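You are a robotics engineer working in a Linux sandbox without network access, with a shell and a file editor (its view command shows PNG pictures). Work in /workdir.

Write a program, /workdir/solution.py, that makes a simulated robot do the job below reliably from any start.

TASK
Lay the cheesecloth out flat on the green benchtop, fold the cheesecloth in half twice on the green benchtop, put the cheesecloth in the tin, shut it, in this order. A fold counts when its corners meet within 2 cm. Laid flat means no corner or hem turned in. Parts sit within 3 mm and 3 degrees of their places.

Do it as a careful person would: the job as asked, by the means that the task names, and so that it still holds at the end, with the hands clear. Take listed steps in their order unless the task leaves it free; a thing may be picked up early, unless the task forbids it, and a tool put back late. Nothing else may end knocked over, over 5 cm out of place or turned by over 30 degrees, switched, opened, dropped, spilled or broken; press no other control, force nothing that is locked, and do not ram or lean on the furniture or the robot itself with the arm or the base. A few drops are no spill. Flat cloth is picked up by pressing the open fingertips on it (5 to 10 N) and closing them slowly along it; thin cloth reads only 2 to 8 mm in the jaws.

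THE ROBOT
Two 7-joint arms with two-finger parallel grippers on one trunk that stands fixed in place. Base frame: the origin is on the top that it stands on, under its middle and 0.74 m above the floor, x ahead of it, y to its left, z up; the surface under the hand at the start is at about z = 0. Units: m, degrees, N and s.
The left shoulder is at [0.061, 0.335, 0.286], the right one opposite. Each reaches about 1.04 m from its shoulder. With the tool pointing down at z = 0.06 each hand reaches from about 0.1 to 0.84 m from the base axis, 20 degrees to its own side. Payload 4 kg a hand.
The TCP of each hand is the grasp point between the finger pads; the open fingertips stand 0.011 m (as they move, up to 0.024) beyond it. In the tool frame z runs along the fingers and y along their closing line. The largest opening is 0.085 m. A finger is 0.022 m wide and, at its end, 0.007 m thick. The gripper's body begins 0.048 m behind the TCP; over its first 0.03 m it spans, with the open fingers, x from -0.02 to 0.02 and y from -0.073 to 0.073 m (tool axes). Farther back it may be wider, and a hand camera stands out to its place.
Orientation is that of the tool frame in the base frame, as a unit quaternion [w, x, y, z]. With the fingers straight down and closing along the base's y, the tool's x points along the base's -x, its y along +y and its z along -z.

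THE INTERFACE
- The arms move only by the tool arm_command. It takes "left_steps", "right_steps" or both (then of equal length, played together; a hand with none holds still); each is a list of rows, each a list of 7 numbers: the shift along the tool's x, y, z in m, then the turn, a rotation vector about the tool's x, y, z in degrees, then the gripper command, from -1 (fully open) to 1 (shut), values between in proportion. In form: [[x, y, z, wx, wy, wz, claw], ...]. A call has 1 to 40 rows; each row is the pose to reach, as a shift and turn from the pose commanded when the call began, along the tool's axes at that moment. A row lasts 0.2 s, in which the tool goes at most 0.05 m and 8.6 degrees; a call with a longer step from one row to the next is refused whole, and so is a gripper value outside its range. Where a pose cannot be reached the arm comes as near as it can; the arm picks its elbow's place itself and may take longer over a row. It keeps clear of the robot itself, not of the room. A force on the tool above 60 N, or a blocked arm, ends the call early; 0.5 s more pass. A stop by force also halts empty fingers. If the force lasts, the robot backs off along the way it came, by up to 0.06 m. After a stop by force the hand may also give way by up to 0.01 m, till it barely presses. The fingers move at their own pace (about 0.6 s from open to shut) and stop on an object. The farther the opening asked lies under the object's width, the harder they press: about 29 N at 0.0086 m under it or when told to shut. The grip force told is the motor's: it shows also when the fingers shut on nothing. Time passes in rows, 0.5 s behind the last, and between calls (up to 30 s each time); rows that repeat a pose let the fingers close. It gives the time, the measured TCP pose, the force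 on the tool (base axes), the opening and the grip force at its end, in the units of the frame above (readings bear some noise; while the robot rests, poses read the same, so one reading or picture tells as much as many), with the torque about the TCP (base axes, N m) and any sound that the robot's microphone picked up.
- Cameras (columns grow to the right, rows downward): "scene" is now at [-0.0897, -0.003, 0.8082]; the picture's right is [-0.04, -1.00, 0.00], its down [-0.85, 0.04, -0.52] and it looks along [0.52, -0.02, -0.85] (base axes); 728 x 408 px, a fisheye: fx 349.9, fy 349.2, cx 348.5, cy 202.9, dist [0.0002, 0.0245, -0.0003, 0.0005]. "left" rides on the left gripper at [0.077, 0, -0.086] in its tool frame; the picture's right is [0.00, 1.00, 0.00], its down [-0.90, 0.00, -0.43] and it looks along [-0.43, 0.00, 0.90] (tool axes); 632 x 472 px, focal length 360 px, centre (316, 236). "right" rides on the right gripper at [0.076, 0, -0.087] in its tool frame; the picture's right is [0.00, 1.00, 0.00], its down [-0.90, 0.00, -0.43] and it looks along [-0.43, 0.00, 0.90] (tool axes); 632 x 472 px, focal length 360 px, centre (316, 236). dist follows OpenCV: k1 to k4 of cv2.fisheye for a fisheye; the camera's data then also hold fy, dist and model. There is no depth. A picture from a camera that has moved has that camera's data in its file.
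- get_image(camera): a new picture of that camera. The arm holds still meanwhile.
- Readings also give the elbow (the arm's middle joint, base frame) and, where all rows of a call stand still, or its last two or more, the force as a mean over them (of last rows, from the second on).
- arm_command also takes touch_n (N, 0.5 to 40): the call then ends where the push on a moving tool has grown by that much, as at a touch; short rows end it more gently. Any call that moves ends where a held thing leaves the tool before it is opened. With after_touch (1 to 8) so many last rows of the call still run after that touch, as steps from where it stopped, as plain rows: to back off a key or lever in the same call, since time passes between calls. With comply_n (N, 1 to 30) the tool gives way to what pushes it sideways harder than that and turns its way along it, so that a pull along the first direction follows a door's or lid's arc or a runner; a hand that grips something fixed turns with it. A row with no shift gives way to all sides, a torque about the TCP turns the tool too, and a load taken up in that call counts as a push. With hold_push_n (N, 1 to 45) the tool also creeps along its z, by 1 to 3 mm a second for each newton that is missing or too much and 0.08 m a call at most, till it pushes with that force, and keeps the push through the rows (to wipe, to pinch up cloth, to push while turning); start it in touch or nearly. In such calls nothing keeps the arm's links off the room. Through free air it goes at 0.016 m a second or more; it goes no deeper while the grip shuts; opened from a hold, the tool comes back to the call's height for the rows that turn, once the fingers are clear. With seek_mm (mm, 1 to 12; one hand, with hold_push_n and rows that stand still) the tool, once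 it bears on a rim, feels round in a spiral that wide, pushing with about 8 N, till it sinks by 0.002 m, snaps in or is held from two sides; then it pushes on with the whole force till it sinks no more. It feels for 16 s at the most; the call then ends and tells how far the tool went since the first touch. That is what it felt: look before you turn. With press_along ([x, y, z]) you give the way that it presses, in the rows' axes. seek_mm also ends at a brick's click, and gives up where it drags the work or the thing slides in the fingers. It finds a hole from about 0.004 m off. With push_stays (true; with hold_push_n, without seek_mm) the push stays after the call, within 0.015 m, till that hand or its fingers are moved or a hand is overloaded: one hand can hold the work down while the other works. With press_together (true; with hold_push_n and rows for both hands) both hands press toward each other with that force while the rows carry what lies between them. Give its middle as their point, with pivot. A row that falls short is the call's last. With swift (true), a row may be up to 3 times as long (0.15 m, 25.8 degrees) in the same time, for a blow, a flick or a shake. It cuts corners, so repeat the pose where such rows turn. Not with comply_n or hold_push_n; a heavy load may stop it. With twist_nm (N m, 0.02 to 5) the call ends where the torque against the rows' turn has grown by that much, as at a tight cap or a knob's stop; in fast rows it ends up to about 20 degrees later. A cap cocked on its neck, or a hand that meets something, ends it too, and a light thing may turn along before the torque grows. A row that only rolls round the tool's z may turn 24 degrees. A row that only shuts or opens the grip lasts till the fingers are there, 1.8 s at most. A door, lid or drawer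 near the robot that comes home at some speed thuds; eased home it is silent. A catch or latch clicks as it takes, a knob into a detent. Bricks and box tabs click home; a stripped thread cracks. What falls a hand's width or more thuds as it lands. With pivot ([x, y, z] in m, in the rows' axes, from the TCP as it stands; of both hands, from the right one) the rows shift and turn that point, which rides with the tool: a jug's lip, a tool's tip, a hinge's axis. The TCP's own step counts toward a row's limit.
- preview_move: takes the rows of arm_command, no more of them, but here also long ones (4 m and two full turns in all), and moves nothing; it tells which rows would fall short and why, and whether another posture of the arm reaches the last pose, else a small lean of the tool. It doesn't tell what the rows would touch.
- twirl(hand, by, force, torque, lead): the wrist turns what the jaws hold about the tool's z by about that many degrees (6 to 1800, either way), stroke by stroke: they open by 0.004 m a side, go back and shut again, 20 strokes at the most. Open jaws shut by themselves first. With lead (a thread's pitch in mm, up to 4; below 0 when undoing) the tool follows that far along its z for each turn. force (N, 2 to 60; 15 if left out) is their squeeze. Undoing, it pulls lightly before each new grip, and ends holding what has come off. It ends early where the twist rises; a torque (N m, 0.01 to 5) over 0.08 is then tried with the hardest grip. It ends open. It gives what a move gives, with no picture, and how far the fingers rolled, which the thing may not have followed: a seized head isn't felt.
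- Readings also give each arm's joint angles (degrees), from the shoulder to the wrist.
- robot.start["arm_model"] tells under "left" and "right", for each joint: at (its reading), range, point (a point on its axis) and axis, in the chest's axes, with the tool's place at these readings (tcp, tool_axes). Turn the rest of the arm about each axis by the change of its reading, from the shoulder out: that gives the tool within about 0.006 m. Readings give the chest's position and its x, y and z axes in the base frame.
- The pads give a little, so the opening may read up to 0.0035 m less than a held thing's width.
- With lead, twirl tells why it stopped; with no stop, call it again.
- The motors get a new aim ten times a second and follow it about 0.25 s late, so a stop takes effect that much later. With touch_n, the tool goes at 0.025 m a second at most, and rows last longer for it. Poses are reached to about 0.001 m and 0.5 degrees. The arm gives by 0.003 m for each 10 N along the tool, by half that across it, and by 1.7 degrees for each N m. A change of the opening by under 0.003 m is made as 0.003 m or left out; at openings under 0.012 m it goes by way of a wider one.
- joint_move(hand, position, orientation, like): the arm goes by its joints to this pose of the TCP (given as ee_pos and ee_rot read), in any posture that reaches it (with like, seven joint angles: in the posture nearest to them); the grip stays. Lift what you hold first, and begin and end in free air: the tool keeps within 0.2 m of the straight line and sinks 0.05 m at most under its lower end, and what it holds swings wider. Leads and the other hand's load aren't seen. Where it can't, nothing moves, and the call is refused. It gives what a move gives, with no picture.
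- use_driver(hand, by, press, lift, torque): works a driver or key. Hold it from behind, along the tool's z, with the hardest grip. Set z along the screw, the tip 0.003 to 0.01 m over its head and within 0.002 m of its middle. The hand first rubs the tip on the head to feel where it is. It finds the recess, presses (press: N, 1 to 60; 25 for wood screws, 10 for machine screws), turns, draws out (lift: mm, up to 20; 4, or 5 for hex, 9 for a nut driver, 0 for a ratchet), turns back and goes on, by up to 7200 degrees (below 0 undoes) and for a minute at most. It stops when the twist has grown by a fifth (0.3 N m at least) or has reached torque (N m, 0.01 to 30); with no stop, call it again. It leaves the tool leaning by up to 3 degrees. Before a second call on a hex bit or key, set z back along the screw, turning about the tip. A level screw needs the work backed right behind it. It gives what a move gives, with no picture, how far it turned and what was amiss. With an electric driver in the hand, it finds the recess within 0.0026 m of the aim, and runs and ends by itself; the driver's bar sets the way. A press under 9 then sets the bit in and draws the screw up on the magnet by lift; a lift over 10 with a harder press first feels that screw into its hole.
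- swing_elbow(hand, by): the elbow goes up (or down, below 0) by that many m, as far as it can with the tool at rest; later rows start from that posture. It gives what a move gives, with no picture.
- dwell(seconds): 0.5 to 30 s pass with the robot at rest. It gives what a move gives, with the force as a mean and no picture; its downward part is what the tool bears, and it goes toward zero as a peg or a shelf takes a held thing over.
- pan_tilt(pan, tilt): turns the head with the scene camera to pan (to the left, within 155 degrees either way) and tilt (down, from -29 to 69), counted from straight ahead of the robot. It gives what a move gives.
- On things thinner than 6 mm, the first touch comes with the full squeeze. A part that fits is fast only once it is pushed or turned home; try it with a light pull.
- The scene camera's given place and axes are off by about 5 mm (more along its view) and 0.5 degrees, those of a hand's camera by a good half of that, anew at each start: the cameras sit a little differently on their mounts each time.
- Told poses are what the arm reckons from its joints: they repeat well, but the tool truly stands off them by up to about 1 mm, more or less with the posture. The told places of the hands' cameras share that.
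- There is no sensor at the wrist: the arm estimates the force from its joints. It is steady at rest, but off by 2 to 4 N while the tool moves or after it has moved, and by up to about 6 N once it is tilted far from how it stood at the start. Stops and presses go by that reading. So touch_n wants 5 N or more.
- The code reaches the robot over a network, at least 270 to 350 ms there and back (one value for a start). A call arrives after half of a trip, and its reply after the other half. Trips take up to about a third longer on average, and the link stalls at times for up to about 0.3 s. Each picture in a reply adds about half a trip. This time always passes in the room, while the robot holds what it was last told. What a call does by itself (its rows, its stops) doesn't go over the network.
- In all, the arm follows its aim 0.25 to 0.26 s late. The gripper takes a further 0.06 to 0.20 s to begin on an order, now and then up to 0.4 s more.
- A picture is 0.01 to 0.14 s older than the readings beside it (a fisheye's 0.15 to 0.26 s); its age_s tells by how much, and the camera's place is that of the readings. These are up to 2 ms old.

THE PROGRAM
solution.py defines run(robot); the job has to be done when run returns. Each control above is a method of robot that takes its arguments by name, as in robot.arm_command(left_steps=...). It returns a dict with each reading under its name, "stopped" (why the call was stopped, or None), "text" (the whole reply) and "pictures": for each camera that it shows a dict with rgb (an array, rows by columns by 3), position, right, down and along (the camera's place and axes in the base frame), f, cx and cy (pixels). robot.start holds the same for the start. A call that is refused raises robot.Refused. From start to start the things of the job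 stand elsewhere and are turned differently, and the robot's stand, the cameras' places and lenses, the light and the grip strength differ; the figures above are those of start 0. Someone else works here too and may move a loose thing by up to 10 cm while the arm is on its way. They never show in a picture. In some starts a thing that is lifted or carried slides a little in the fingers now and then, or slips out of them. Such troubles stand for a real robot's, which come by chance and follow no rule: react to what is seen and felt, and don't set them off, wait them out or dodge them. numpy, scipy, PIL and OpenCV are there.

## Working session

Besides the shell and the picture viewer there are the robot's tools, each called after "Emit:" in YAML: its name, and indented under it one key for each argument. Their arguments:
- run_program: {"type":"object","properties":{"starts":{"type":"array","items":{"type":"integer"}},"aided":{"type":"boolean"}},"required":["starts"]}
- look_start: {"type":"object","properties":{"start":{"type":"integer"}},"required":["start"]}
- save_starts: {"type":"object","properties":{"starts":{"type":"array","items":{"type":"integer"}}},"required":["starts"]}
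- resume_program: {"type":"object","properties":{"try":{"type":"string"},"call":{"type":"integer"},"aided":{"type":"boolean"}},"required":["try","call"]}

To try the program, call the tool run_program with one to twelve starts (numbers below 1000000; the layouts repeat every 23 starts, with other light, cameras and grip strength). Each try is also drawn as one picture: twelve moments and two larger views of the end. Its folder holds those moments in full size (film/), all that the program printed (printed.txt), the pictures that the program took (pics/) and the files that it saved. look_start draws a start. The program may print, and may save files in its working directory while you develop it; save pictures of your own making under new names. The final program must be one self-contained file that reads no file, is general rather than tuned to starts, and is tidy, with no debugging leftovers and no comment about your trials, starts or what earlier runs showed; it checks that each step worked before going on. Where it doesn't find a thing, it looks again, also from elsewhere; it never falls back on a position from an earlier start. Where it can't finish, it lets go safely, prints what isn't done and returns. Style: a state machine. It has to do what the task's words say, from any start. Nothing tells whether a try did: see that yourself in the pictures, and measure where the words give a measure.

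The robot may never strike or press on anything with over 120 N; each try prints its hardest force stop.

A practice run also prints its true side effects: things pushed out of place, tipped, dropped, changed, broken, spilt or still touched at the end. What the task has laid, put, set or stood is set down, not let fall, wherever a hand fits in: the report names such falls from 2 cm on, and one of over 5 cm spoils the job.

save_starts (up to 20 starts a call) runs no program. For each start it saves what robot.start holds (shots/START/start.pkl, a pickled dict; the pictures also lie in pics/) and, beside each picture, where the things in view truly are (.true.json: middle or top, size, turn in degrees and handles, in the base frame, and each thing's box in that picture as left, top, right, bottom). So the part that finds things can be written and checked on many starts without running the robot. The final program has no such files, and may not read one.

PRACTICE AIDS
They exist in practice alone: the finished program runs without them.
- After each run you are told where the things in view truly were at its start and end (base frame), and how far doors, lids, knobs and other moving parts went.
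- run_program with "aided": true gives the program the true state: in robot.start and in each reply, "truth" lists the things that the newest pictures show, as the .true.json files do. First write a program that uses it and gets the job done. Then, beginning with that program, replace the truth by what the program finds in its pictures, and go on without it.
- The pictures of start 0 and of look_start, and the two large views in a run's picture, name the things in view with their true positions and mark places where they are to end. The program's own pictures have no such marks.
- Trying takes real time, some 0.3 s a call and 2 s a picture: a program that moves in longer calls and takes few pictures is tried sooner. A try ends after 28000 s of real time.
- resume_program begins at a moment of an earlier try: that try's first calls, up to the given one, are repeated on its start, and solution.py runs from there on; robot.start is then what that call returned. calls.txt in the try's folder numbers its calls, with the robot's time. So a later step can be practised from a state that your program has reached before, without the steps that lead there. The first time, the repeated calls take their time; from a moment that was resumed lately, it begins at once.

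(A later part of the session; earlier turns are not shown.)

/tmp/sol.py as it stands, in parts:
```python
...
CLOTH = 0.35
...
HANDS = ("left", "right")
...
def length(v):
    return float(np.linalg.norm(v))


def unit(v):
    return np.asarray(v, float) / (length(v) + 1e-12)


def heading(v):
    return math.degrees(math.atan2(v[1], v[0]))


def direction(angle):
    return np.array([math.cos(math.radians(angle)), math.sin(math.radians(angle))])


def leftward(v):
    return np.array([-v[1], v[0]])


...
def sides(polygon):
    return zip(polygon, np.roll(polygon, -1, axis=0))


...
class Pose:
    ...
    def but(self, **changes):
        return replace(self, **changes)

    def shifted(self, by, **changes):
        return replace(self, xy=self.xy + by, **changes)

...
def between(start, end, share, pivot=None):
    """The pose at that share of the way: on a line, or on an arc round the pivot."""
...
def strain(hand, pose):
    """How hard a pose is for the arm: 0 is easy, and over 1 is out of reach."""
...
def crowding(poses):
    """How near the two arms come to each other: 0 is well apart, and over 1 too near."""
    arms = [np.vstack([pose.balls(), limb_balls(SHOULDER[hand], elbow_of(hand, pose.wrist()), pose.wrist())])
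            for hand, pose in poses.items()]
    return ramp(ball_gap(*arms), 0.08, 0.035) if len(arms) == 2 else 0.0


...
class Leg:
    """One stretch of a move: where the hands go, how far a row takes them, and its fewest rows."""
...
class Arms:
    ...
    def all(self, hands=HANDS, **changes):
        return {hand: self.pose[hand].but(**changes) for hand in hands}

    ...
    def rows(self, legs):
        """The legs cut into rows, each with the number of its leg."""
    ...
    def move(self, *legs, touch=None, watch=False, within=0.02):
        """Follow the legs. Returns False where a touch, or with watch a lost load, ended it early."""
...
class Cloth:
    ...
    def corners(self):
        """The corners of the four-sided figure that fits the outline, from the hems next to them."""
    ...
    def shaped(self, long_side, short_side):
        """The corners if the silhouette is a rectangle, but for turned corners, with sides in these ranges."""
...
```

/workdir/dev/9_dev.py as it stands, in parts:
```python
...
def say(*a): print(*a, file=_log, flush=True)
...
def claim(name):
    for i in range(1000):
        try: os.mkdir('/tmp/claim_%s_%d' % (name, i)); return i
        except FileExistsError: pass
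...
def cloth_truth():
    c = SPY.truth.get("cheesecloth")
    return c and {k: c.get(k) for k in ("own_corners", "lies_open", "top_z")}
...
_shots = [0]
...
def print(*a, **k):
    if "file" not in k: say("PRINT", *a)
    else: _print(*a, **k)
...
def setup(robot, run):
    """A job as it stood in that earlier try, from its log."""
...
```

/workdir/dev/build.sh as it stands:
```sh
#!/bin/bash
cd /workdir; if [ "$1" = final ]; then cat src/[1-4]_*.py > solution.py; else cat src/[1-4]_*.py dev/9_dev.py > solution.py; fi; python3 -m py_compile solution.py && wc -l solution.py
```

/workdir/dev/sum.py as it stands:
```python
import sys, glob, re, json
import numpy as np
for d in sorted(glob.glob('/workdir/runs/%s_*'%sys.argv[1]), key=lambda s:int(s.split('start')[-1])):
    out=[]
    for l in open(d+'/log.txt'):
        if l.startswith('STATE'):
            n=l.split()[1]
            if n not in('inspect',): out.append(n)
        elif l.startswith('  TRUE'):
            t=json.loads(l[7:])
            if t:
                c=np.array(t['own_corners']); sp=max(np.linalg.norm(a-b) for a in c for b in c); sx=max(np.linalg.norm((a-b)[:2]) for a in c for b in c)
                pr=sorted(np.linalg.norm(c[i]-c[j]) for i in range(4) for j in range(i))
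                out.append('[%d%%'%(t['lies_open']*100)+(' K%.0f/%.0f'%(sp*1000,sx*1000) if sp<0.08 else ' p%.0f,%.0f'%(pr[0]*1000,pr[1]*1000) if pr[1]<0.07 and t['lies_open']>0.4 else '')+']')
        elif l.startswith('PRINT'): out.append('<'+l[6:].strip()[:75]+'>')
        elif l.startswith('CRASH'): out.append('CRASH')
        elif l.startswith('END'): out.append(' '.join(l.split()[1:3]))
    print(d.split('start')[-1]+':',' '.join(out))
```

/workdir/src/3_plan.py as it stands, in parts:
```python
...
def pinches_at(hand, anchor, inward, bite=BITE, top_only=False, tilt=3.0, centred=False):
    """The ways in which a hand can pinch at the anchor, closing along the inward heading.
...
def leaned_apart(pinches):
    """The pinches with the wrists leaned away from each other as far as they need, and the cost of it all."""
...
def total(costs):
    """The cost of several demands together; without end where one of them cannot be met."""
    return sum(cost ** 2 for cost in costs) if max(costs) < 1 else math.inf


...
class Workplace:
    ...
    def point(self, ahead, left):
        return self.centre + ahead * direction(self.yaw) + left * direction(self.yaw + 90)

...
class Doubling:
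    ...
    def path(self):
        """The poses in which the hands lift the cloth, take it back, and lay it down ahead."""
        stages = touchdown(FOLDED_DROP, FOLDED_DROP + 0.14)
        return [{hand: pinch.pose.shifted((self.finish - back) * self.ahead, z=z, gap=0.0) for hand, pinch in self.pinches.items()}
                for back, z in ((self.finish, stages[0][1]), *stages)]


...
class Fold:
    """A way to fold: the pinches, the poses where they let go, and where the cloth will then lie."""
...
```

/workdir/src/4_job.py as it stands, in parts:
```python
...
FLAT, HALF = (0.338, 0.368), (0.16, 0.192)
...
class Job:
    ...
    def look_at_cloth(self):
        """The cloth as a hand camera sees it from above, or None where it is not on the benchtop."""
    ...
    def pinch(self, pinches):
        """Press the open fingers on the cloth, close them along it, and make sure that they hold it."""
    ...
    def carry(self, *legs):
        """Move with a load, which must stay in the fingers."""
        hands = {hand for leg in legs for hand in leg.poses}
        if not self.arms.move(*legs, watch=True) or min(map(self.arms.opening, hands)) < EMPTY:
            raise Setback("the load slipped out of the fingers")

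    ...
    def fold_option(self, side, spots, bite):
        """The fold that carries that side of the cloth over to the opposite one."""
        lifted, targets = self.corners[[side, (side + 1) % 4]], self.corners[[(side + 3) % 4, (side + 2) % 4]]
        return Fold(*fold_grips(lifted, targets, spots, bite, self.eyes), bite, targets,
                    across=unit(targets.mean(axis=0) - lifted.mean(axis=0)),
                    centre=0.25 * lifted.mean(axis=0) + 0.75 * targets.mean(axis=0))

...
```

```bash
cd /workdir; ls dev; cat dev/a.sh dev/s.sh; cat dev/pick.py; cat dev/seq.py; ls runs | tail -40; for s in 17 9 1; do grep -n "STATE\|TRUE\|PINCH" runs/044_start$s/log.txt | cut -c1-260 | sed -n 1,40p | grep -A3 -B3 "fold_again" | head -12; done
```

```text
9_dev.py
a.sh
a6.py
act.py
build.sh
cam.py
crop.py
e1.py
e10.py
e11.py
e12.py
e13.py
e14.py
e15.py
e2.py
e3.py
e4.py
e5.py
e6.py
e7.py
e8.py
e9.py
lays.py
ld.py
mont.py
off.py
pick.py
s.sh
seq.py
spr.py
sum.py
t1.py
t2.py
t3.py
t4.py
t5.py
variant.py
x1.py
xlib.py
ylib.py
#!/bin/bash
cd /workdir; python3 dev/act.py $1 $2 | paste - - | awk '{$1=$1};1' | sed 's/blunt.*wavy/wavy/'
#!/bin/bash
cd /workdir; date; python3 dev/sum.py $1 | sed 's/survey make_room//; s/<Stopped, as enough.*>//; s/spread/s/g; s/fold_once/F1/g; s/fold_again/F2/g; s/the fingers closed on nothing/empty/g; s/the load slipped out of the fingers/slip/g; s/<Done.*>/DONE/'; grep -h CRASH -A12 runs/$1_*/log.txt | head -30
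import sys, cv2, numpy as np, glob, re
# pick.py RUN state cell ncols offsets(comma) [crop] : pictures after that state
run, kind, W, N = sys.argv[1], sys.argv[2], int(sys.argv[3]), int(sys.argv[4]); offs=[int(x) for x in sys.argv[5].split(',')]; crop=int(sys.argv[6]) if len(sys.argv)>6 else 0
cells=[]
for d in sorted(glob.glob('/workdir/runs/%s_*'%run), key=lambda s:int(s.split('start')[-1])):
    n=0
    for l in open(d+'/log.txt'):
        if l.startswith('  TRUE'): n+=1
        if l.startswith('STATE '+kind):
            fs=sorted(glob.glob(d+'/v*.png'))
            for o in offs:
                im=np.zeros((W,W,3),np.uint8)
                if 0<=n-1+o<len(fs):
                    im=cv2.imread(fs[n-1+o]); k=(len(im)-crop)//2 if crop else 0
                    im=cv2.resize(im[k:len(im)-k,k:len(im)-k] if k>0 else im,(W,W),interpolation=cv2.INTER_AREA)
                    cv2.putText(im,d.split('start')[-1]+':'+fs[n-1+o].split('/')[-1][1:3],(3,14),0,0.45,(0,255,255),1)
                cells.append(im)
cells+=[np.zeros((W,W,3),np.uint8)]*(-len(cells)%N)
cv2.imwrite('/tmp/m.png',np.vstack([np.hstack(cells[k:k+N]) for k in range(0,len(cells),N)]))
import sys, cv2, numpy as np, glob
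# seq.py run cell ncols starts...
run=sys.argv[1]; W=int(sys.argv[2]); N=int(sys.argv[3]); rows=[]
for s in sys.argv[4:]:
    fs=sorted(glob.glob(f'/workdir/runs/{run}_start{s}/v*.png'))
    for k0 in range(0,len(fs),N):
        row=np.zeros((W,W*N,3),np.uint8)
        for k,f in enumerate(fs[k0:k0+N]):
            im=cv2.resize(cv2.imread(f),(W,W),interpolation=cv2.INTER_AREA); cv2.putText(im,s+':'+f.split('/')[-1][1:3],(3,14),0,0.45,(0,255,255),1); row[:,k*W:(k+1)*W]=im
        rows.append(row)
cv2.imwrite('/tmp/m.png',np.vstack(rows))
038_start7
039_start16
040_start16
041_start19
042_start0
042_start1
042_start10
042_start11
042_start2
042_start3
042_start4
042_start5
042_start6
042_start7
042_start8
042_start9
043_start0
043_start1
043_start11
043_start12
043_start13
043_start14
043_start15
043_start16
043_start17
043_start3
043_start4
043_start6
044_start0
044_start1
044_start11
044_start12
044_start16
044_start17
044_start18
044_start20
044_start21
044_start4
044_start6
044_start9
90:  PINCH [('right', [0.57, -0.244], -180, -270, [3.0, 0.0], 0.0, False), ('left', [0.573, 0.083], -180, -270, [3.0, 0.0], 0.0, False)]
100:STATE inspect t=206.3 real=379
108:  TRUE {"own_corners": [[0.226, -0.256, 0.001], [0.233, 0.093, 0.002], [0.231, 0.097, 0.004], [0.229, -0.256, 0.003]], "lies_open": 0.51, "top_z": 0.014}
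110:STATE fold_again t=222.4 real=398
111:  PINCH [('right', [0.387, -0.082], -90, -180, [8.0, -0.0], 0.0, False), ('left', [0.241, -0.082], -90, -360, [-8.0, 0.0], 0.0, False)]
122:STATE inspect t=255.6 real=506
126:  TRUE {"own_corners": [[0.227, -0.016, 0.001], [0.231, -0.012, 0.003], [0.229, -0.009, 0.005], [0.231, -0.03, 0.001]], "lies_open": 0.27, "top_z": 0.017}
88:  PINCH [('right', [0.564, -0.244], 180, -270, [3.0, -0.0], 0.0, False), ('left', [0.569, 0.081], 180, -270, [3.0, -0.0], 0.0, False)]
98:STATE inspect t=196.2 real=371
102:  TRUE {"own_corners": [[0.224, -0.255, 0.001], [0.236, 0.098, 0.003], [0.231, 0.099, 0.005], [0.221, -0.252, 0.002]], "lies_open": 0.51, "top_z": 0.008}
104:STATE fold_again t=200.5 real=376
105:  PINCH [('right', [0.385, -0.084], -92, -182, [8.0, -0.0], 0.0, False), ('left', [0.237, -0.079], -92, -362, [-8.0, 0.0], 0.0, False)]
116:STATE inspect t=232.0 real=501
120:  TRUE {"own_corners": [[0.212, -0.035, 0.001], [0.223, -0.015, 0.002], [0.222, -0.011, 0.004], [0.206, -0.053, 0.001]], "lies_open": 0.26, "top_z": 0.027}
111:  PINCH [('right', [0.574, -0.225], -180, -90, [3.0, 0.0], 0.0, False), ('left', [0.576, 0.102], -180, -270, [3.0, 0.0], 0.0, False)]
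121:STATE inspect t=233.6 real=403
125:  TRUE {"own_corners": [[0.233, -0.238, 0.001], [0.235, 0.112, 0.001], [0.233, 0.116, 0.003], [0.232, -0.236, 0.002]], "lies_open": 0.52, "top_z": 0.009}
127:STATE fold_again t=238.3 real=409
128:  PINCH [('right', [0.394, -0.065], -91, -181, [8.0, -0.0], 0.0, False), ('left', [0.245, -0.063], -91, -361, [-8.0, 0.0], 0.0, False)]
140:STATE inspect t=273.1 real=533
144:  TRUE {"own_corners": [[0.386, -0.002, 0.001], [0.348, 0.029, 0.001], [0.249, 0.018, 0.001], [0.215, -0.022, 0.002]], "lies_open": 0.31, "top_z": 0.032}
```

```bash
cd /workdir; dev/a.sh 042 fold_again | cut -c1-220 | head -30; python3 dev/pick.py 042 fold_again 250 6 1 300; cat dev/e15.py | head -40
```

```text
0:04 0 0 K17 [[1,0,10],[-5,3,1],[-2,5,4],[6,-8,8]] sides 0.1838 0.1791 0.1822 0.1863 wavy 0.0063 creases 0
0:16 0.062 0 K42 [[15,-4,20],[5,-6,17],[-16,2,47],[-4,8,34]] sides 0.1833 0.1833 0.1819 0.1905 wavy 0.0065 creases 1001
1:05 0.062 0 K10 [[2,1,5],[-2,3,4],[3,-4,4],[-3,0,11]] sides 0.1817 0.1803 0.1817 0.1835 wavy 0.0029 creases 0
2:08 0 0.2 K39 [[9,4,3],[-23,1,25],[4,-2,26],[10,-3,8]] sides 0.1781 0.1777 0.1811 0.1817 wavy 0.0020 creases 3036
3:05 0 0 K28 [[-5,11,3],[8,-13,4],[-5,-1,26],[2,4,2]] sides 0.1794 0.1946 0.1872 0.1614 wavy 0.0170 creases 391
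3:14 0.062 0.2 K25 [[7,12,4],[1,-7,7],[-4,-9,7],[-5,5,6]] sides 0.1861 0.1817 0.1887 0.1826 wavy 0.0045 creases 1726
4:05 0 0.2 K25 [[-3,8,11],[3,5,8],[11,-11,9],[-11,-2,14]] sides 0.1833 0.1862 0.1854 0.1843 wavy 0.0029 creases 2433
4:14 0.062 0.2 K13 [[-7,-2,8],[4,2,1],[3,3,3],[1,-3,5]] sides 0.18 0.1763 0.1828 0.1797 wavy 0.0027 creases 12
6:05 0.062 0 K60 [[-2,26,14],[-3,28,8],[7,-22,6],[-2,-32,4]] sides 0.1787 0.1793 0.1753 0.1809 wavy 0.0048 creases 0
7:07 0 0 K27 [[-1,1,3],[-2,5,26],[0,3,28],[3,-8,3]] sides 0.1878 0.1854 0.1702 0.1809 wavy 0.0070 creases 60
8:08 0 0 K15 [[4,-1,10],[-9,1,16],[2,-2,8],[3,1,8]] sides 0.1833 0.1828 0.1797 0.1844 wavy 0.0026 creases 311
9:07 0 0.2 K45 [[-25,-10,24],[14,-12,13],[10,-3,11],[0,26,13]] sides 0.1858 0.1835 0.1817 0.1794 wavy 0.0027 creases 1942
10:06 0.062 0.2 K41 [[7,17,1],[-15,5,34],[9,-16,14],[0,-7,11]] sides 0.1682 0.1885 0.1684 0.1783 wavy 0.0060 creases 1785
11:05 0.062 0 K38 [[-4,-7,8],[3,-1,6],[5,-14,16],[-3,22,13]] sides 0.1861 0.1765 0.1768 0.1829 wavy 0.0078 creases 1383
11:09 0.062 0 K21 [[8,6,17],[6,-2,1],[-9,-5,12],[-5,3,18]] sides 0.181 0.1852 0.1826 0.1785 wavy 0.0034 creases 107
def foldC(x, h, K0, F0, K1, F1, frac=0.42, w0=0.04, m=0.006, tilt=3, hgt=0.10, zrel=0.010, lean=0, step=0.02, taut=False):
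    B = w0 - m; u = unit((K1 + F1 - K0 - F0)); e = unit(F0 - K0); n = np.array([-e[1], e[0]]); n *= np.sign(n @ u)
    a = np.linalg.norm(F0 - K0) * frac
    p = K0 + a * e + (w0 / 2 - m) * n; T = K1 + a * unit(F1 - K1) - B * u
    g = {h: Pose(p, 0.1, easy_yaw(h, (p + T) / 2, heading(e)), w0, -n * tilt)}
    x.go({h: g[h].but(z=0.08)}); plough(x, g, {h: n}, 1, 14); p = x.at[h].xy
    x.go({h: x.at[h].but(z=0.02, xy=p + 0.005 * u), 'step': 0.008})
    S = x.at[h]
    def at(s, z, **k): return {h: S.but(xy=S.xy + s * (T - S.xy), z=z, lean=np.array(S.lean) * (1 - s) + u * lean * min(1, s * 1.6)), **k}
    if taut: x.go(*[at((1 - np.cos(t)) / 2, 0.135 * np.sin(t) + zrel, step=step) for t in np.radians([25, 50, 75, 100, 125, 150, 170, 180])], tag='fold')
    else: x.go(at(0.2, hgt * 0.7, step=step), at(0.5, hgt, step=step), at(0.8, hgt * 0.6, step=step), at(0.97, zrel + 0.015, step=step), at(1, zrel, step=0.007), tag='fold')
    x.say('   c', x.corners()[[0, 3]].tolist()); x.pic(h)
    x.go({**x.all(g, gap=0.03), 'rows': 2}); x.say('   c', x.corners()[[0, 3]].tolist())
    x.go({h: x.at[h].but(xy=T + u * (B + 0.012), z=0.012 + lean * 0.0003), 'step': 0.008}); x.say('   c', x.corners()[[0, 3]].tolist())
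    x.go(x.all(g, z=0.05)); x.say('FOLD2', spread(x.corners()), x.corners().tolist())
def pat(x, h, p, z0=0., gap=0.0, hold=2):
    P = x.at[h].but(xy=p, gap=gap, lean=(0, 0))
    x.go({h: P.but(z=0.05)}, {h: P.but(z=0.02 + z0), 'step': 0.015}, {h: P.but(z=z0), 'step': 0.007}, {h: P.but(z=z0), 'rows': hold})
    x.go({h: P.but(z=0.05), 'step': 0.02}); x.say('PAT', spread(x.corners()), x.corners().tolist())
def main(x):
    v = claim('e15'); kw = [dict(lean=32), dict(frac=0.2), dict(frac=0.6), dict(taut=True), dict(hgt=0.05), dict(step=0.048, taut=True), dict(zrel=0.045), dict(frac=0.2, lean=32)][v]; x.say('variant', kw)
    x.go({'right': x.at['right'].but(z=0.15), 'left': Pose(np.array([0.4, 0.42]), 0.25, -180, 0.04)})
    K0 = np.array([0.592, -0.196]); K1 = np.array([0.594, 0.151]); F0 = np.array([0.421, -0.201]); F1 = np.array([0.419, 0.158])
    foldC(x, 'right', K0, F0, K1, F1, **kw)
    pat(x, 'right', K1 - 0.013, z0=-0.004 if v == 0 else 0., hold=25 if v == 0 else 2)
    x.go({'right': Pose(np.array([0.5, 0.06]), 0.15, -180, 0.085)}); x.pic('right')
```

View /tmp/m.png

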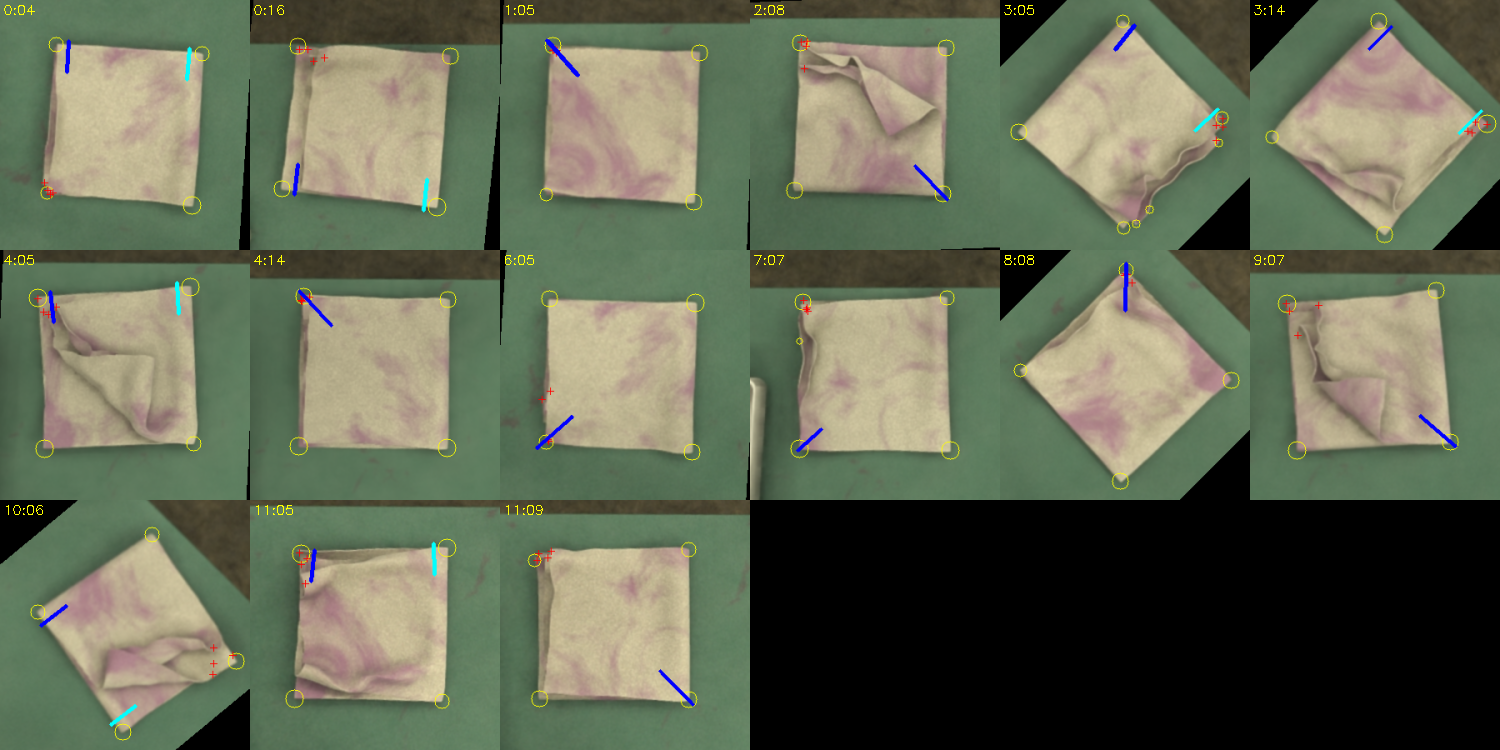

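```bash
cd /workdir; cat > dev/f2.py <<'EOF'
def K():
    c = np.array(cloth_truth()["own_corners"]) * 1000
    d = max(length(a - b) for a in c for b in c); m = c.mean(axis=0); m[2] = 0
    return "K%d %s" % (d, np.round(c - m).astype(int).tolist())
def snap(job, cam, tag):
    p = SPY.get_image(camera=cam)["pictures"][cam]["rgb"]; _shots[0] += 1
    cv2.imwrite("v%02d_%s.png" % (_shots[0], tag), np.ascontiguousarray(p[:, 80:552, ::-1])); say("  SNAP", tag, K())
def fold2(job, spots=(0.5,), bite=0.034, height=0.05, rest=0.010, sweep=0.02, lean=0, over=0.0, gap=0.03, shots=True, zs=None, aim=0.0, speed=0.02):
    arms = job.arms
    ks = [k for k, (a, b) in enumerate(sides(job.corners)) if length(b - a) < 0.75 * CLOTH]
    opts = []
    for k in ks:
        if len(spots) == 1: opts += [job.fold_option(k, {h: spots[0]}, bite) for h in HANDS]
        else:
            for hands in (HANDS, HANDS[::-1]):
                lifted, targets = job.corners[[k, (k + 1) % 4]], job.corners[[(k + 3) % 4, (k + 2) % 4]]
                across = unit(targets.mean(axis=0) - lifted.mean(axis=0))
                ch = [pinches_at(h, lifted[0] + s * (lifted[1] - lifted[0]) + bite * across, heading(across), bite) for h, s in zip(hands, spots)]
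                for pair in itertools.product(*ch):
                    costs, pinches = leaned_apart(dict(zip(hands, pair)))
                    goals = {h: pinches[h].pose.but(xy=targets[0] + s * (targets[1] - targets[0]) - bite * across, gap=0.0, lean=np.add(pinches[h].pose.lean, 3 * across)) for h, s in zip(hands, spots)}
                    costs = costs + [crowding(goals)] + [strain(h, p) for h, p in goals.items()]
                    opts.append(Fold(total(costs), pinches, goals, bite, targets, across, 0.25 * lifted.mean(axis=0) + 0.75 * targets.mean(axis=0)))
    fold = min(opts, key=lambda o: o.cost); say("  cost", fold.cost, fold.across)
    job.pinch(fold.pinches); job.folds.append(fold.across); job.expected = fold.centre, heading(fold.across)
    start = arms.all(fold.pinches); u = fold.across; cam = list(start)[0]
    goals = {h: g.shifted(aim * u, lean=np.add(g.lean, lean * u)) for h, g in fold.goals.items()}
    way = [(0.03, 0.02, 0.01), (0.2, 0.7 * height, speed), (0.5, height, speed), (0.8, 0.6 * height + over, speed), (0.97 + over / 0.28, rest + 0.014 + over / 2, speed), (1.0, rest + lean * 0.0001, 0.007)]
    legs = [Leg({h: between(start[h], goals[h], s).but(z=z) for h in start}, st) for s, z, st in way]
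    if shots: job.carry(*legs[:3]); snap(job, cam, "mid"); job.carry(*legs[3:]); snap(job, cam, "held")
    else: job.carry(*legs)
    opened = arms.all(start, gap=gap); arms.move(Leg(opened, rows=2))
    if shots: snap(job, cam, "open")
    swept = {h: p.shifted(sweep * u, z=zs or p.z) for h, p in opened.items()}
    arms.move(Leg(swept, 0.008), {h: p.but(z=0.05) for h, p in swept.items()})
    if shots: snap(job, cam, "swept")
def begin(robot):
    text = open("calls.txt").read() if os.path.exists("calls.txt") else ""
    run = "044_start" + os.getcwd().split("start")[-1]
    job = setup(robot, run); job.folds = [np.array([-1.0, 0.0])]
    job.expected = job.place.point(-0.085, 0), job.place.yaw
    job.cloth = job.look_at_cloth(); job.corners = job.cloth.shaped(FLAT, HALF)
    return job
EOF
cat > dev/variant.py <<'EOF'
exec(open("/workdir/dev/f2.py").read(), globals())
def experiment(robot):
    job = begin(robot)
    kw = [dict(), dict(lean=40, sweep=0.04), dict(spots=(0.25, 0.75)), dict(spots=(0.1, 0.9), sweep=0.04), dict(over=0.025, sweep=0.04), dict(height=0.13, sweep=0.04)][claim("x45")]
    say("VARIANT", kw); fold2(job, **kw); job.look_at_cloth(); say("  RESULT", K())
EOF
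cat > dev/r.sh <<'EOF'
#!/bin/bash
# r.sh first last [cell] : summary and montage of resumed tries
cd /workdir; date; python3 - $@ <<'PY'
import sys,glob,cv2,numpy as np
a,b=int(sys.argv[1]),int(sys.argv[2]); W=int(sys.argv[3]) if len(sys.argv)>3 else 220; rows=[]
for n in range(a,b+1):
    for d in sorted(glob.glob('runs/%03d_*'%n)):
        try: L=open(d+'/log.txt').read().split('\n')
        except Exception: continue
        print(d[5:], *[l.strip()[:200] for l in L if l.startswith(('VARIANT','PRINT','CRASH'))])
        for l in L:
            if l.startswith(('  SNAP','  RESULT')): print('   ',l.strip().replace(', ',',').replace('SNAP ',''))
        if any(l.startswith('CRASH') for l in L): print('\n'.join(L[-8:-2]))
        ims=[cv2.imread(f) for f in sorted(glob.glob(d+'/v*.png'))[1:]]
        ims=[im[130:-130,130:-130] if len(im)==560 else im for im in ims]
        if ims:
            r=np.hstack([cv2.resize(im,(W,W),interpolation=cv2.INTER_AREA) for im in ims]); cv2.putText(r,d[5:],(3,14),0,0.45,(0,255,255),1); rows.append(r)
w=max(r.shape[1] for r in rows); rows=[np.pad(r,((0,0),(0,w-r.shape[1]),(0,0))) for r in rows]
n=max(1,1500//w); rows+=[np.zeros_like(rows[0])]*(-len(rows)%n)
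cv2.imwrite('/tmp/m.png',np.vstack([np.hstack(rows[k:k+n]) for k in range(0,len(rows),n)]))
PY
EOF
chmod +x dev/r.sh; dev/build.sh; sed -n 78,82p runs/044_start17/calls.txt | cut -c1-150
```

```text
1804 solution.py
78 221.2 s joint_move
79 222.4 s arm_command
80 222.8 s get_image
81 229.6 s arm_command
82 231.1 s arm_command
```

Emit:
resume_program:
  try: "044_start17"
  call: 80
  aided: true

```text
start 17: the program ran to its end; ended at 254 s after 18 calls; force stops 0; side effects: none; picture: runs/045_start17/film.png
truly, at the start (base frame, m): cheesecloth middle [0.475, 0.004, 0.021], its own corners [[0.417, -0.078, 0.001], [0.409, 0.041, 0.001], [0.44, 0.112, 0.049], [0.567, -0.079, 0.001]], 28% lying open; green benchtop top [0.28, -0.05, 0.0], turned -90.0 degrees; cloth tin top [0.368, 0.315, 0.004], turned -106.0 degrees; tin middle [0.368, 0.315, 0.023], turned -106.0 degrees; blue tin lid middle [0.429, -0.434, 0.022], turned 63.0 degrees
truly, at the end (base frame, m): cheesecloth middle [0.316, 0.01, 0.005], its own corners [[0.232, 0.088, 0.016], [0.234, 0.091, 0.002], [0.233, 0.095, 0.004], [0.238, 0.103, 0.008]], 25% lying open; green benchtop top [0.28, -0.05, 0.0], turned -90.0 degrees; cloth tin top [0.368, 0.315, 0.004], turned -106.0 degrees; tin middle [0.368, 0.315, 0.023], turned -106.0 degrees; blue tin lid middle [0.435, -0.463, 0.022], turned 90.0 degrees
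```

Emit:
resume_program:
  try: "044_start17"
  call: 80
  aided: true

```text
start 17: the program ran to its end; ended at 258 s after 20 calls; force stops 0; side effects: none; picture: runs/046_start17/film.png
truly, at the start (base frame, m): cheesecloth middle [0.475, 0.004, 0.021], its own corners [[0.417, -0.078, 0.001], [0.409, 0.041, 0.001], [0.44, 0.112, 0.049], [0.567, -0.079, 0.001]], 28% lying open; green benchtop top [0.28, -0.05, 0.0], turned -90.0 degrees; cloth tin top [0.368, 0.315, 0.004], turned -106.0 degrees; tin middle [0.368, 0.315, 0.023], turned -106.0 degrees; blue tin lid middle [0.429, -0.434, 0.022], turned 63.0 degrees
truly, at the end (base frame, m): cheesecloth middle [0.318, 0.047, 0.005], its own corners [[0.234, 0.129, 0.009], [0.234, 0.126, 0.001], [0.232, 0.13, 0.003], [0.239, 0.137, 0.006]], 25% lying open; green benchtop top [0.28, -0.05, 0.0], turned -90.0 degrees; cloth tin top [0.37, 0.33, 0.004], turned -107.0 degrees; tin middle [0.37, 0.33, 0.023], turned -107.0 degrees; blue tin lid middle [0.435, -0.463, 0.022], turned 90.0 degrees
```

Emit:
resume_program:
  try: "044_start17"
  call: 80
  aided: true

```text
start 17: the program ran to its end; ended at 242 s after 5 calls; force stops 0; side effects: pressed on the robot itself with the arm or base; picture: runs/047_start17/film.png
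truly, at the start (base frame, m): cheesecloth middle [0.475, 0.004, 0.021], its own corners [[0.417, -0.078, 0.001], [0.409, 0.041, 0.001], [0.44, 0.112, 0.049], [0.567, -0.079, 0.001]], 28% lying open; green benchtop top [0.28, -0.05, 0.0], turned -90.0 degrees; cloth tin top [0.368, 0.315, 0.004], turned -106.0 degrees; tin middle [0.368, 0.315, 0.023], turned -106.0 degrees; blue tin lid middle [0.429, -0.434, 0.022], turned 63.0 degrees
truly, at the end (base frame, m): cheesecloth middle [0.314, -0.081, 0.002], its own corners [[0.226, -0.256, 0.001], [0.233, 0.093, 0.002], [0.231, 0.097, 0.004], [0.229, -0.256, 0.003]], 51% lying open; green benchtop top [0.28, -0.05, 0.0], turned -90.0 degrees; cloth tin top [0.368, 0.315, 0.004], turned -106.0 degrees; tin middle [0.368, 0.315, 0.023], turned -106.0 degrees; blue tin lid middle [0.435, -0.463, 0.022], turned 90.0 degrees
```

Emit:
resume_program:
  try: "044_start17"
  call: 80
  aided: true

```text
start 17: the program ran to its end; ended at 233 s after 5 calls; force stops 0; side effects: none; picture: runs/048_start17/film.png
truly, at the start (base frame, m): cheesecloth middle [0.475, 0.004, 0.021], its own corners [[0.417, -0.078, 0.001], [0.409, 0.041, 0.001], [0.44, 0.112, 0.049], [0.567, -0.079, 0.001]], 28% lying open; green benchtop top [0.28, -0.05, 0.0], turned -90.0 degrees; cloth tin top [0.368, 0.315, 0.004], turned -106.0 degrees; tin middle [0.368, 0.315, 0.023], turned -106.0 degrees; blue tin lid middle [0.429, -0.434, 0.022], turned 63.0 degrees
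truly, at the end (base frame, m): cheesecloth middle [0.314, -0.081, 0.002], its own corners [[0.226, -0.256, 0.001], [0.233, 0.093, 0.002], [0.231, 0.097, 0.004], [0.229, -0.256, 0.003]], 51% lying open; green benchtop top [0.28, -0.05, 0.0], turned -90.0 degrees; cloth tin top [0.368, 0.315, 0.004], turned -106.0 degrees; tin middle [0.368, 0.315, 0.023], turned -106.0 degrees; blue tin lid middle [0.435, -0.463, 0.022], turned 90.0 degrees
```

Emit:
resume_program:
  try: "044_start17"
  call: 80
  aided: true

```text
start 17: the program ran to its end; ended at 255 s after 18 calls; force stops 0; side effects: none; picture: runs/049_start17/film.png
truly, at the start (base frame, m): cheesecloth middle [0.475, 0.004, 0.021], its own corners [[0.417, -0.078, 0.001], [0.409, 0.041, 0.001], [0.44, 0.112, 0.049], [0.567, -0.079, 0.001]], 28% lying open; green benchtop top [0.28, -0.05, 0.0], turned -90.0 degrees; cloth tin top [0.368, 0.315, 0.004], turned -106.0 degrees; tin middle [0.368, 0.315, 0.023], turned -106.0 degrees; blue tin lid middle [0.429, -0.434, 0.022], turned 63.0 degrees
truly, at the end (base frame, m): cheesecloth middle [0.317, 0.026, 0.005], its own corners [[0.237, 0.128, 0.002], [0.234, 0.09, 0.001], [0.232, 0.094, 0.003], [0.241, 0.135, 0.002]], 27% lying open; green benchtop top [0.28, -0.05, 0.0], turned -90.0 degrees; cloth tin top [0.368, 0.315, 0.004], turned -106.0 degrees; tin middle [0.368, 0.315, 0.023], turned -106.0 degrees; blue tin lid middle [0.435, -0.463, 0.022], turned 90.0 degrees
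```

Emit:
resume_program:
  try: "044_start17"
  call: 80
  aided: true

```text
start 17: the program ran to its end; ended at 256 s after 18 calls; force stops 0; side effects: none; picture: runs/050_start17/film.png
truly, at the start (base frame, m): cheesecloth middle [0.475, 0.004, 0.021], its own corners [[0.417, -0.078, 0.001], [0.409, 0.041, 0.001], [0.44, 0.112, 0.049], [0.567, -0.079, 0.001]], 28% lying open; green benchtop top [0.28, -0.05, 0.0], turned -90.0 degrees; cloth tin top [0.368, 0.315, 0.004], turned -106.0 degrees; tin middle [0.368, 0.315, 0.023], turned -106.0 degrees; blue tin lid middle [0.429, -0.434, 0.022], turned 63.0 degrees
truly, at the end (base frame, m): cheesecloth middle [0.317, 0.009, 0.005], its own corners [[0.254, 0.094, 0.008], [0.232, 0.088, 0.001], [0.23, 0.092, 0.003], [0.237, 0.096, 0.005]], 25% lying open; green benchtop top [0.28, -0.05, 0.0], turned -90.0 degrees; cloth tin top [0.368, 0.315, 0.004], turned -106.0 degrees; tin middle [0.368, 0.315, 0.023], turned -106.0 degrees; blue tin lid middle [0.435, -0.463, 0.022], turned 90.0 degrees
```

```bash
cd /workdir; dev/r.sh 45 50 280
```

```text
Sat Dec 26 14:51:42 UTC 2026
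045_start17 VARIANT {}
    mid K207 [[-1,-97,34],[-5,97,2],[-7,101,4],[12,-102,44]]
    held K62 [[2,-31,8],[-3,27,2],[-5,31,4],[7,-26,17]]
    open K31 [[-2,-12,29],[0,4,2],[-2,8,4],[4,0,30]]
    swept K18 [[-2,-6,16],[0,-3,2],[-1,1,4],[4,9,8]]
    RESULT K18 [[-2,-6,16],[0,-3,2],[-1,1,4],[4,9,8]]
046_start17 VARIANT {'lean': 40, 'sweep': 0.04}
    mid K203 [[-2,-96,36],[-2,96,2],[-4,100,4],[8,-98,48]]
    held K56 [[2,-29,11],[-4,23,2],[-5,27,4],[8,-22,23]]
    open K13 [[-1,-2,11],[-1,-4,2],[-3,-1,4],[6,7,7]]
    swept K13 [[-1,-2,9],[-1,-4,1],[-3,0,3],[4,6,6]]
    RESULT K13 [[-1,-2,9],[-1,-4,1],[-3,0,3],[4,6,6]]
047_start17 VARIANT {'spots': (0.25, 0.75)} CRASH Traceback (most recent call last):
  File "solution.py", line 1743, in new
    r = old(self, *a, **k)
  File "solution.py", line 1517, in pinch
    raise Setback("the fingers met something above the cloth")
<run_path>.Setback: the fingers met something above the cloth

048_start17 VARIANT {'spots': (0.1, 0.9), 'sweep': 0.04} CRASH Traceback (most recent call last):
    self.arms.travel({**idle, **{hand: pose.but(z=0.065) for hand, pose in poses.items()}})
    ~~~~~~~~~~~~~~~~^^^^^^^^^^^^^^^^^^^^^^^^^^^^^^^^^^^^^^^^^^^^^^^^^^^^^^^^^^^^^^^^^^^^^^^
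  File "solution.py", line 411, in travel
    raise Setback(f"the {hand} arm found no way to its pose")
<run_path>.Setback: the left arm found no way to its pose

049_start17 VARIANT {'over': 0.025, 'sweep': 0.04}
    mid K208 [[0,-98,34],[-6,98,2],[-8,102,4],[12,-101,45]]
    held K50 [[1,-25,8],[-2,21,2],[-4,25,4],[6,-20,15]]
    open K49 [[0,-26,9],[0,19,2],[-2,23,4],[2,-16,15]]
    swept K45 [[1,16,2],[-2,-22,1],[-4,-18,3],[5,23,2]]
    RESULT K45 [[1,16,2],[-2,-22,1],[-4,-18,3],[5,23,2]]
050_start17 VARIANT {'height': 0.13, 'sweep': 0.04}
    mid K265 [[27,-113,131],[-24,110,2],[-26,114,4],[23,-110,131]]
    held K81 [[24,-35,24],[-15,28,2],[-17,32,4],[9,-25,43]]
    open K32 [[18,-3,20],[-8,-3,2],[-10,1,3],[0,5,7]]
    swept K24 [[16,2,8],[-6,-4,1],[-8,0,3],[-1,4,5]]
    RESULT K24 [[16,2,8],[-6,-4,1],[-8,0,3],[-1,4,5]]
```

View /tmp/m.png

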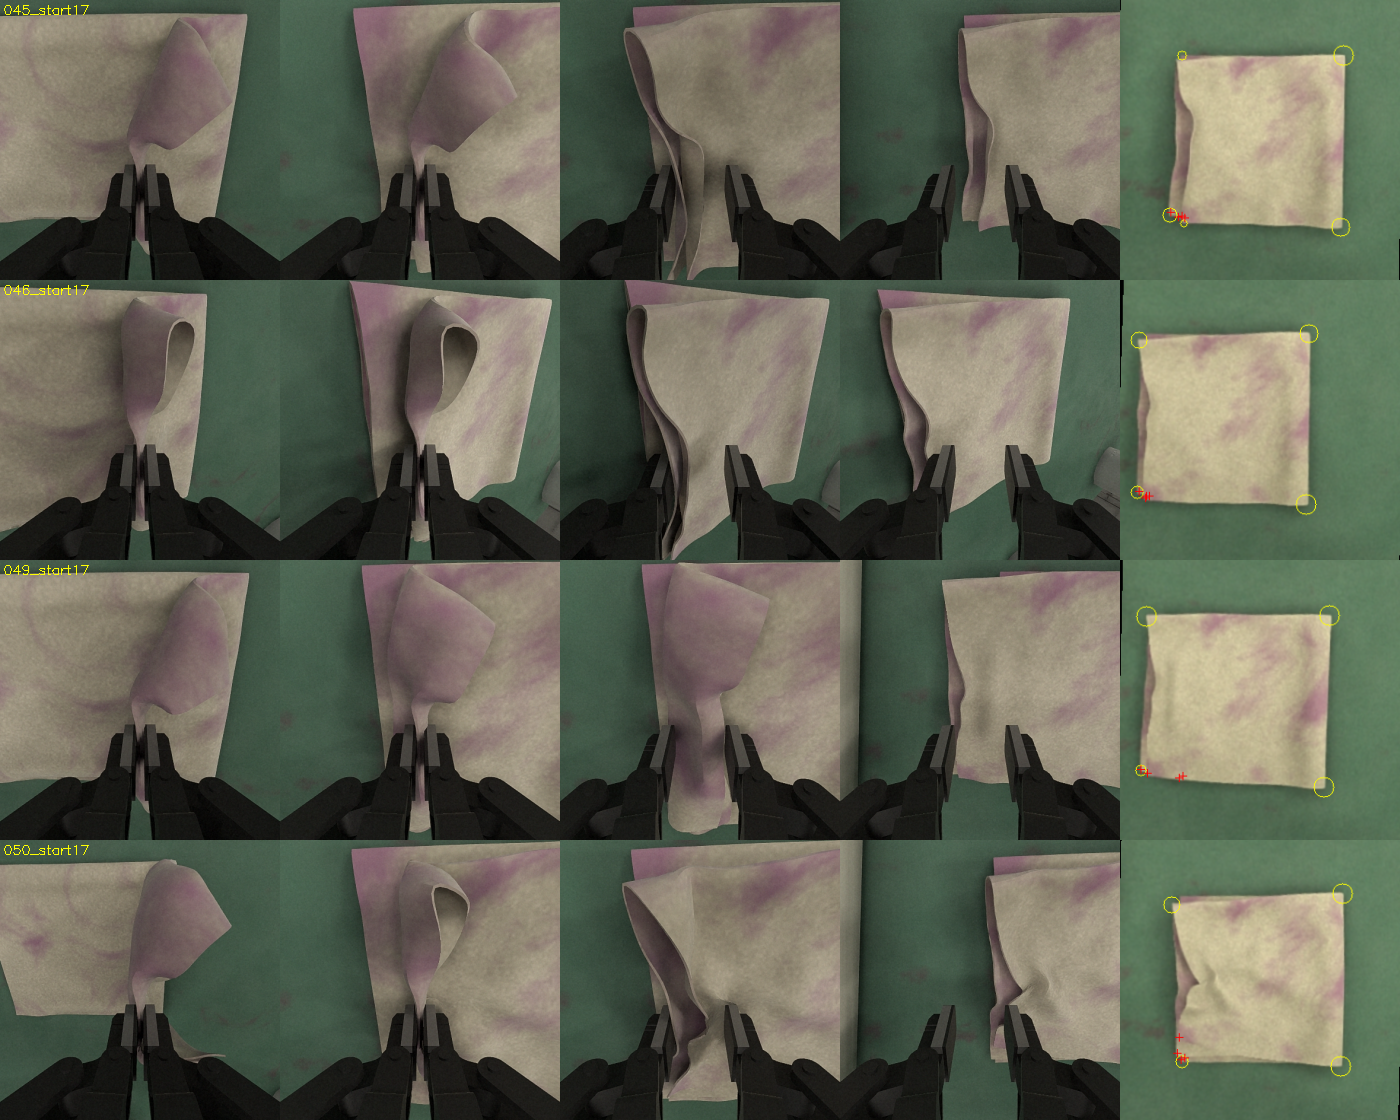

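```bash
cd /workdir; for s in 17 9 1 0 4 12 16 18 20 21 11 6; do echo -n "$s: "; awk '/get_image/{g=$1} /TRUE/{t=$0} /STATE fold_once/{print g, substr(t,24,130); exit}' runs/044_start$s/log.txt; done
python3 - <<'EOF'
import re
p='/workdir/dev/f2.py'; s=open(p).read()
s=s.replace("aim=0.0, speed=0.02):","aim=0.0, speed=0.02, ks=None):").replace("    ks = [k for","    ks = ks or [k for")
s+='''
def begin1(robot):
    job = setup(robot, "044_start" + os.getcwd().split("start")[-1])
    job.cloth = job.look_at_cloth(); job.corners = job.cloth.shaped(FLAT, FLAT)
    return job
def far_side(job):
    return int(np.argmax([-leftward(unit(b - a)) @ direction(job.place.yaw) for a, b in sides(job.corners)]))
def K1():
    c = np.array(cloth_truth()["own_corners"]) * 1000
    pairs = min((((0, 1), (2, 3)), ((0, 3), (1, 2))), key=lambda ps: sum(length(c[a] - c[b]) for a, b in ps))
    return " ".join("K%d %s z%s" % (length(c[a] - c[b]), np.round(c[a] - c[b])[:2].astype(int).tolist(), [int(c[a][2]), int(c[b][2])]) for a, b in pairs)
'''
open(p,'w').write(s)
EOF
```

```text
17: #67 [[0.234, -0.256, 0.001], [0.237, 0.092, 0.003], [0.583, 0.098, 0.012], [0.58, -0.256, 0.012]], "lies_open": 0.99, "top_z": 0.013}
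9: #65 [[0.23, -0.254, 0.006], [0.239, 0.096, 0.009], [0.582, 0.097, 0.012], [0.578, -0.253, 0.014]], "lies_open": 0.99, "top_z": 0.014}
1: #66 [[0.235, -0.239, 0.002], [0.233, 0.111, 0.001], [0.583, 0.117, 0.011], [0.58, -0.236, 0.013]], "lies_open": 1.0, "top_z": 0.013}
0: #87 [[0.251, -0.272, 0.005], [0.241, 0.079, 0.011], [0.581, 0.099, 0.008], [0.589, -0.238, 0.025]], "lies_open": 0.98, "top_z": 0.025}
4: #48 [[0.218, -0.211, 0.006], [0.222, 0.139, 0.001], [0.567, 0.152, 0.001], [0.57, -0.2, 0.001]], "lies_open": 0.98, "top_z": 0.008}
12: 16: #50 [[0.569, -0.214, 0.011], [0.568, 0.141, 0.013], [0.226, 0.15, 0.004], [0.223, -0.199, 0.002]], "lies_open": 0.97, "top_z": 0.014}
18: #76 [[0.226, -0.224, 0.009], [0.221, 0.128, 0.001], [0.565, 0.141, 0.007], [0.569, -0.215, 0.012]], "lies_open": 0.96, "top_z": 0.013}
20: #57 [[0.242, -0.242, 0.004], [0.236, 0.104, 0.005], [0.58, 0.121, 0.012], [0.586, -0.232, 0.013]], "lies_open": 0.97, "top_z": 0.013}
21: #86 [[0.282, -0.273, 0.001], [0.251, 0.08, 0.001], [0.599, 0.11, 0.004], [0.621, -0.231, 0.02]], "lies_open": 0.98, "top_z": 0.02}
11: #69 [[0.242, -0.143, 0.001], [0.25, 0.194, 0.001], [0.584, 0.214, 0.003], [0.587, -0.132, 0.006]], "lies_open": 0.98, "top_z": 0.011}
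6: 
```

```bash
cd /workdir; cat > dev/variant.py <<'EOF'
exec(open("/workdir/dev/f2.py").read(), globals())
def experiment(robot):
    job = begin1(robot); K2 = K; globals()["K"] = K1
    kw = [dict(spots=(0.25, 0.75)), dict(spots=(0.15, 0.85)), dict(spots=(0.25, 0.75), lean=25), dict(spots=(0.043, 0.957))][claim("x51") % 4]
    kw = {**dict(bite=0.031, height=0.07, rest=0.008, sweep=0.04), **kw}
    say("VARIANT", kw); fold2(job, ks=[far_side(job)], **kw); job.look_at_cloth(); say("  RESULT", K())
EOF
dev/build.sh
```

```text
1804 solution.py
```

Emit:
resume_program:
  try: "044_start17"
  call: 67
  aided: true

```text
start 17: the program ran to its end; ended at 188 s after 6 calls; force stops 0; side effects: none; picture: runs/051_start17/film.png
truly, at the start (base frame, m): cheesecloth middle [0.475, 0.004, 0.021], its own corners [[0.417, -0.078, 0.001], [0.409, 0.041, 0.001], [0.44, 0.112, 0.049], [0.567, -0.079, 0.001]], 28% lying open; green benchtop top [0.28, -0.05, 0.0], turned -90.0 degrees; cloth tin top [0.368, 0.315, 0.004], turned -106.0 degrees; tin middle [0.368, 0.315, 0.023], turned -106.0 degrees; blue tin lid middle [0.429, -0.434, 0.022], turned 63.0 degrees
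truly, at the end (base frame, m): cheesecloth middle [0.409, -0.08, 0.002], its own corners [[0.234, -0.256, 0.001], [0.237, 0.092, 0.003], [0.583, 0.098, 0.012], [0.58, -0.256, 0.012]], 99% lying open; green benchtop top [0.28, -0.05, 0.0], turned -90.0 degrees; cloth tin top [0.368, 0.315, 0.004], turned -106.0 degrees; tin middle [0.368, 0.315, 0.023], turned -106.0 degrees; blue tin lid middle [0.435, -0.463, 0.022], turned 90.0 degrees
```

Emit:
resume_program:
  try: "044_start17"
  call: 67
  aided: true

```text
start 17: the program ran to its end; ended at 189 s after 6 calls; force stops 0; side effects: none; picture: runs/052_start17/film.png
truly, at the start (base frame, m): cheesecloth middle [0.475, 0.004, 0.021], its own corners [[0.417, -0.078, 0.001], [0.409, 0.041, 0.001], [0.44, 0.112, 0.049], [0.567, -0.079, 0.001]], 28% lying open; green benchtop top [0.28, -0.05, 0.0], turned -90.0 degrees; cloth tin top [0.368, 0.315, 0.004], turned -106.0 degrees; tin middle [0.368, 0.315, 0.023], turned -106.0 degrees; blue tin lid middle [0.429, -0.434, 0.022], turned 63.0 degrees
truly, at the end (base frame, m): cheesecloth middle [0.409, -0.08, 0.002], its own corners [[0.234, -0.256, 0.001], [0.237, 0.092, 0.003], [0.583, 0.098, 0.012], [0.58, -0.256, 0.012]], 99% lying open; green benchtop top [0.28, -0.05, 0.0], turned -90.0 degrees; cloth tin top [0.368, 0.315, 0.004], turned -106.0 degrees; tin middle [0.368, 0.315, 0.023], turned -106.0 degrees; blue tin lid middle [0.435, -0.463, 0.022], turned 90.0 degrees
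```

Emit:
resume_program:
  try: "044_start17"
  call: 67
  aided: true

```text
start 17: the program ran to its end; ended at 188 s after 6 calls; force stops 0; side effects: none; picture: runs/053_start17/film.png
truly, at the start (base frame, m): cheesecloth middle [0.475, 0.004, 0.021], its own corners [[0.417, -0.078, 0.001], [0.409, 0.041, 0.001], [0.44, 0.112, 0.049], [0.567, -0.079, 0.001]], 28% lying open; green benchtop top [0.28, -0.05, 0.0], turned -90.0 degrees; cloth tin top [0.368, 0.315, 0.004], turned -106.0 degrees; tin middle [0.368, 0.315, 0.023], turned -106.0 degrees; blue tin lid middle [0.429, -0.434, 0.022], turned 63.0 degrees
truly, at the end (base frame, m): cheesecloth middle [0.409, -0.08, 0.002], its own corners [[0.234, -0.256, 0.001], [0.237, 0.092, 0.003], [0.583, 0.098, 0.012], [0.58, -0.256, 0.012]], 99% lying open; green benchtop top [0.28, -0.05, 0.0], turned -90.0 degrees; cloth tin top [0.368, 0.315, 0.004], turned -106.0 degrees; tin middle [0.368, 0.315, 0.023], turned -106.0 degrees; blue tin lid middle [0.435, -0.463, 0.022], turned 90.0 degrees
```

Emit:
resume_program:
  try: "044_start17"
  call: 67
  aided: true

```text
start 17: the program ran to its end; ended at 192 s after 6 calls; force stops 0; side effects: none; picture: runs/054_start17/film.png
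truly, at the start (base frame, m): cheesecloth middle [0.475, 0.004, 0.021], its own corners [[0.417, -0.078, 0.001], [0.409, 0.041, 0.001], [0.44, 0.112, 0.049], [0.567, -0.079, 0.001]], 28% lying open; green benchtop top [0.28, -0.05, 0.0], turned -90.0 degrees; cloth tin top [0.368, 0.315, 0.004], turned -106.0 degrees; tin middle [0.368, 0.315, 0.023], turned -106.0 degrees; blue tin lid middle [0.429, -0.434, 0.022], turned 63.0 degrees
truly, at the end (base frame, m): cheesecloth middle [0.409, -0.08, 0.002], its own corners [[0.234, -0.256, 0.001], [0.237, 0.092, 0.003], [0.583, 0.098, 0.012], [0.58, -0.256, 0.012]], 99% lying open; green benchtop top [0.28, -0.05, 0.0], turned -90.0 degrees; cloth tin top [0.368, 0.315, 0.004], turned -106.0 degrees; tin middle [0.368, 0.315, 0.023], turned -106.0 degrees; blue tin lid middle [0.435, -0.463, 0.022], turned 90.0 degrees
```

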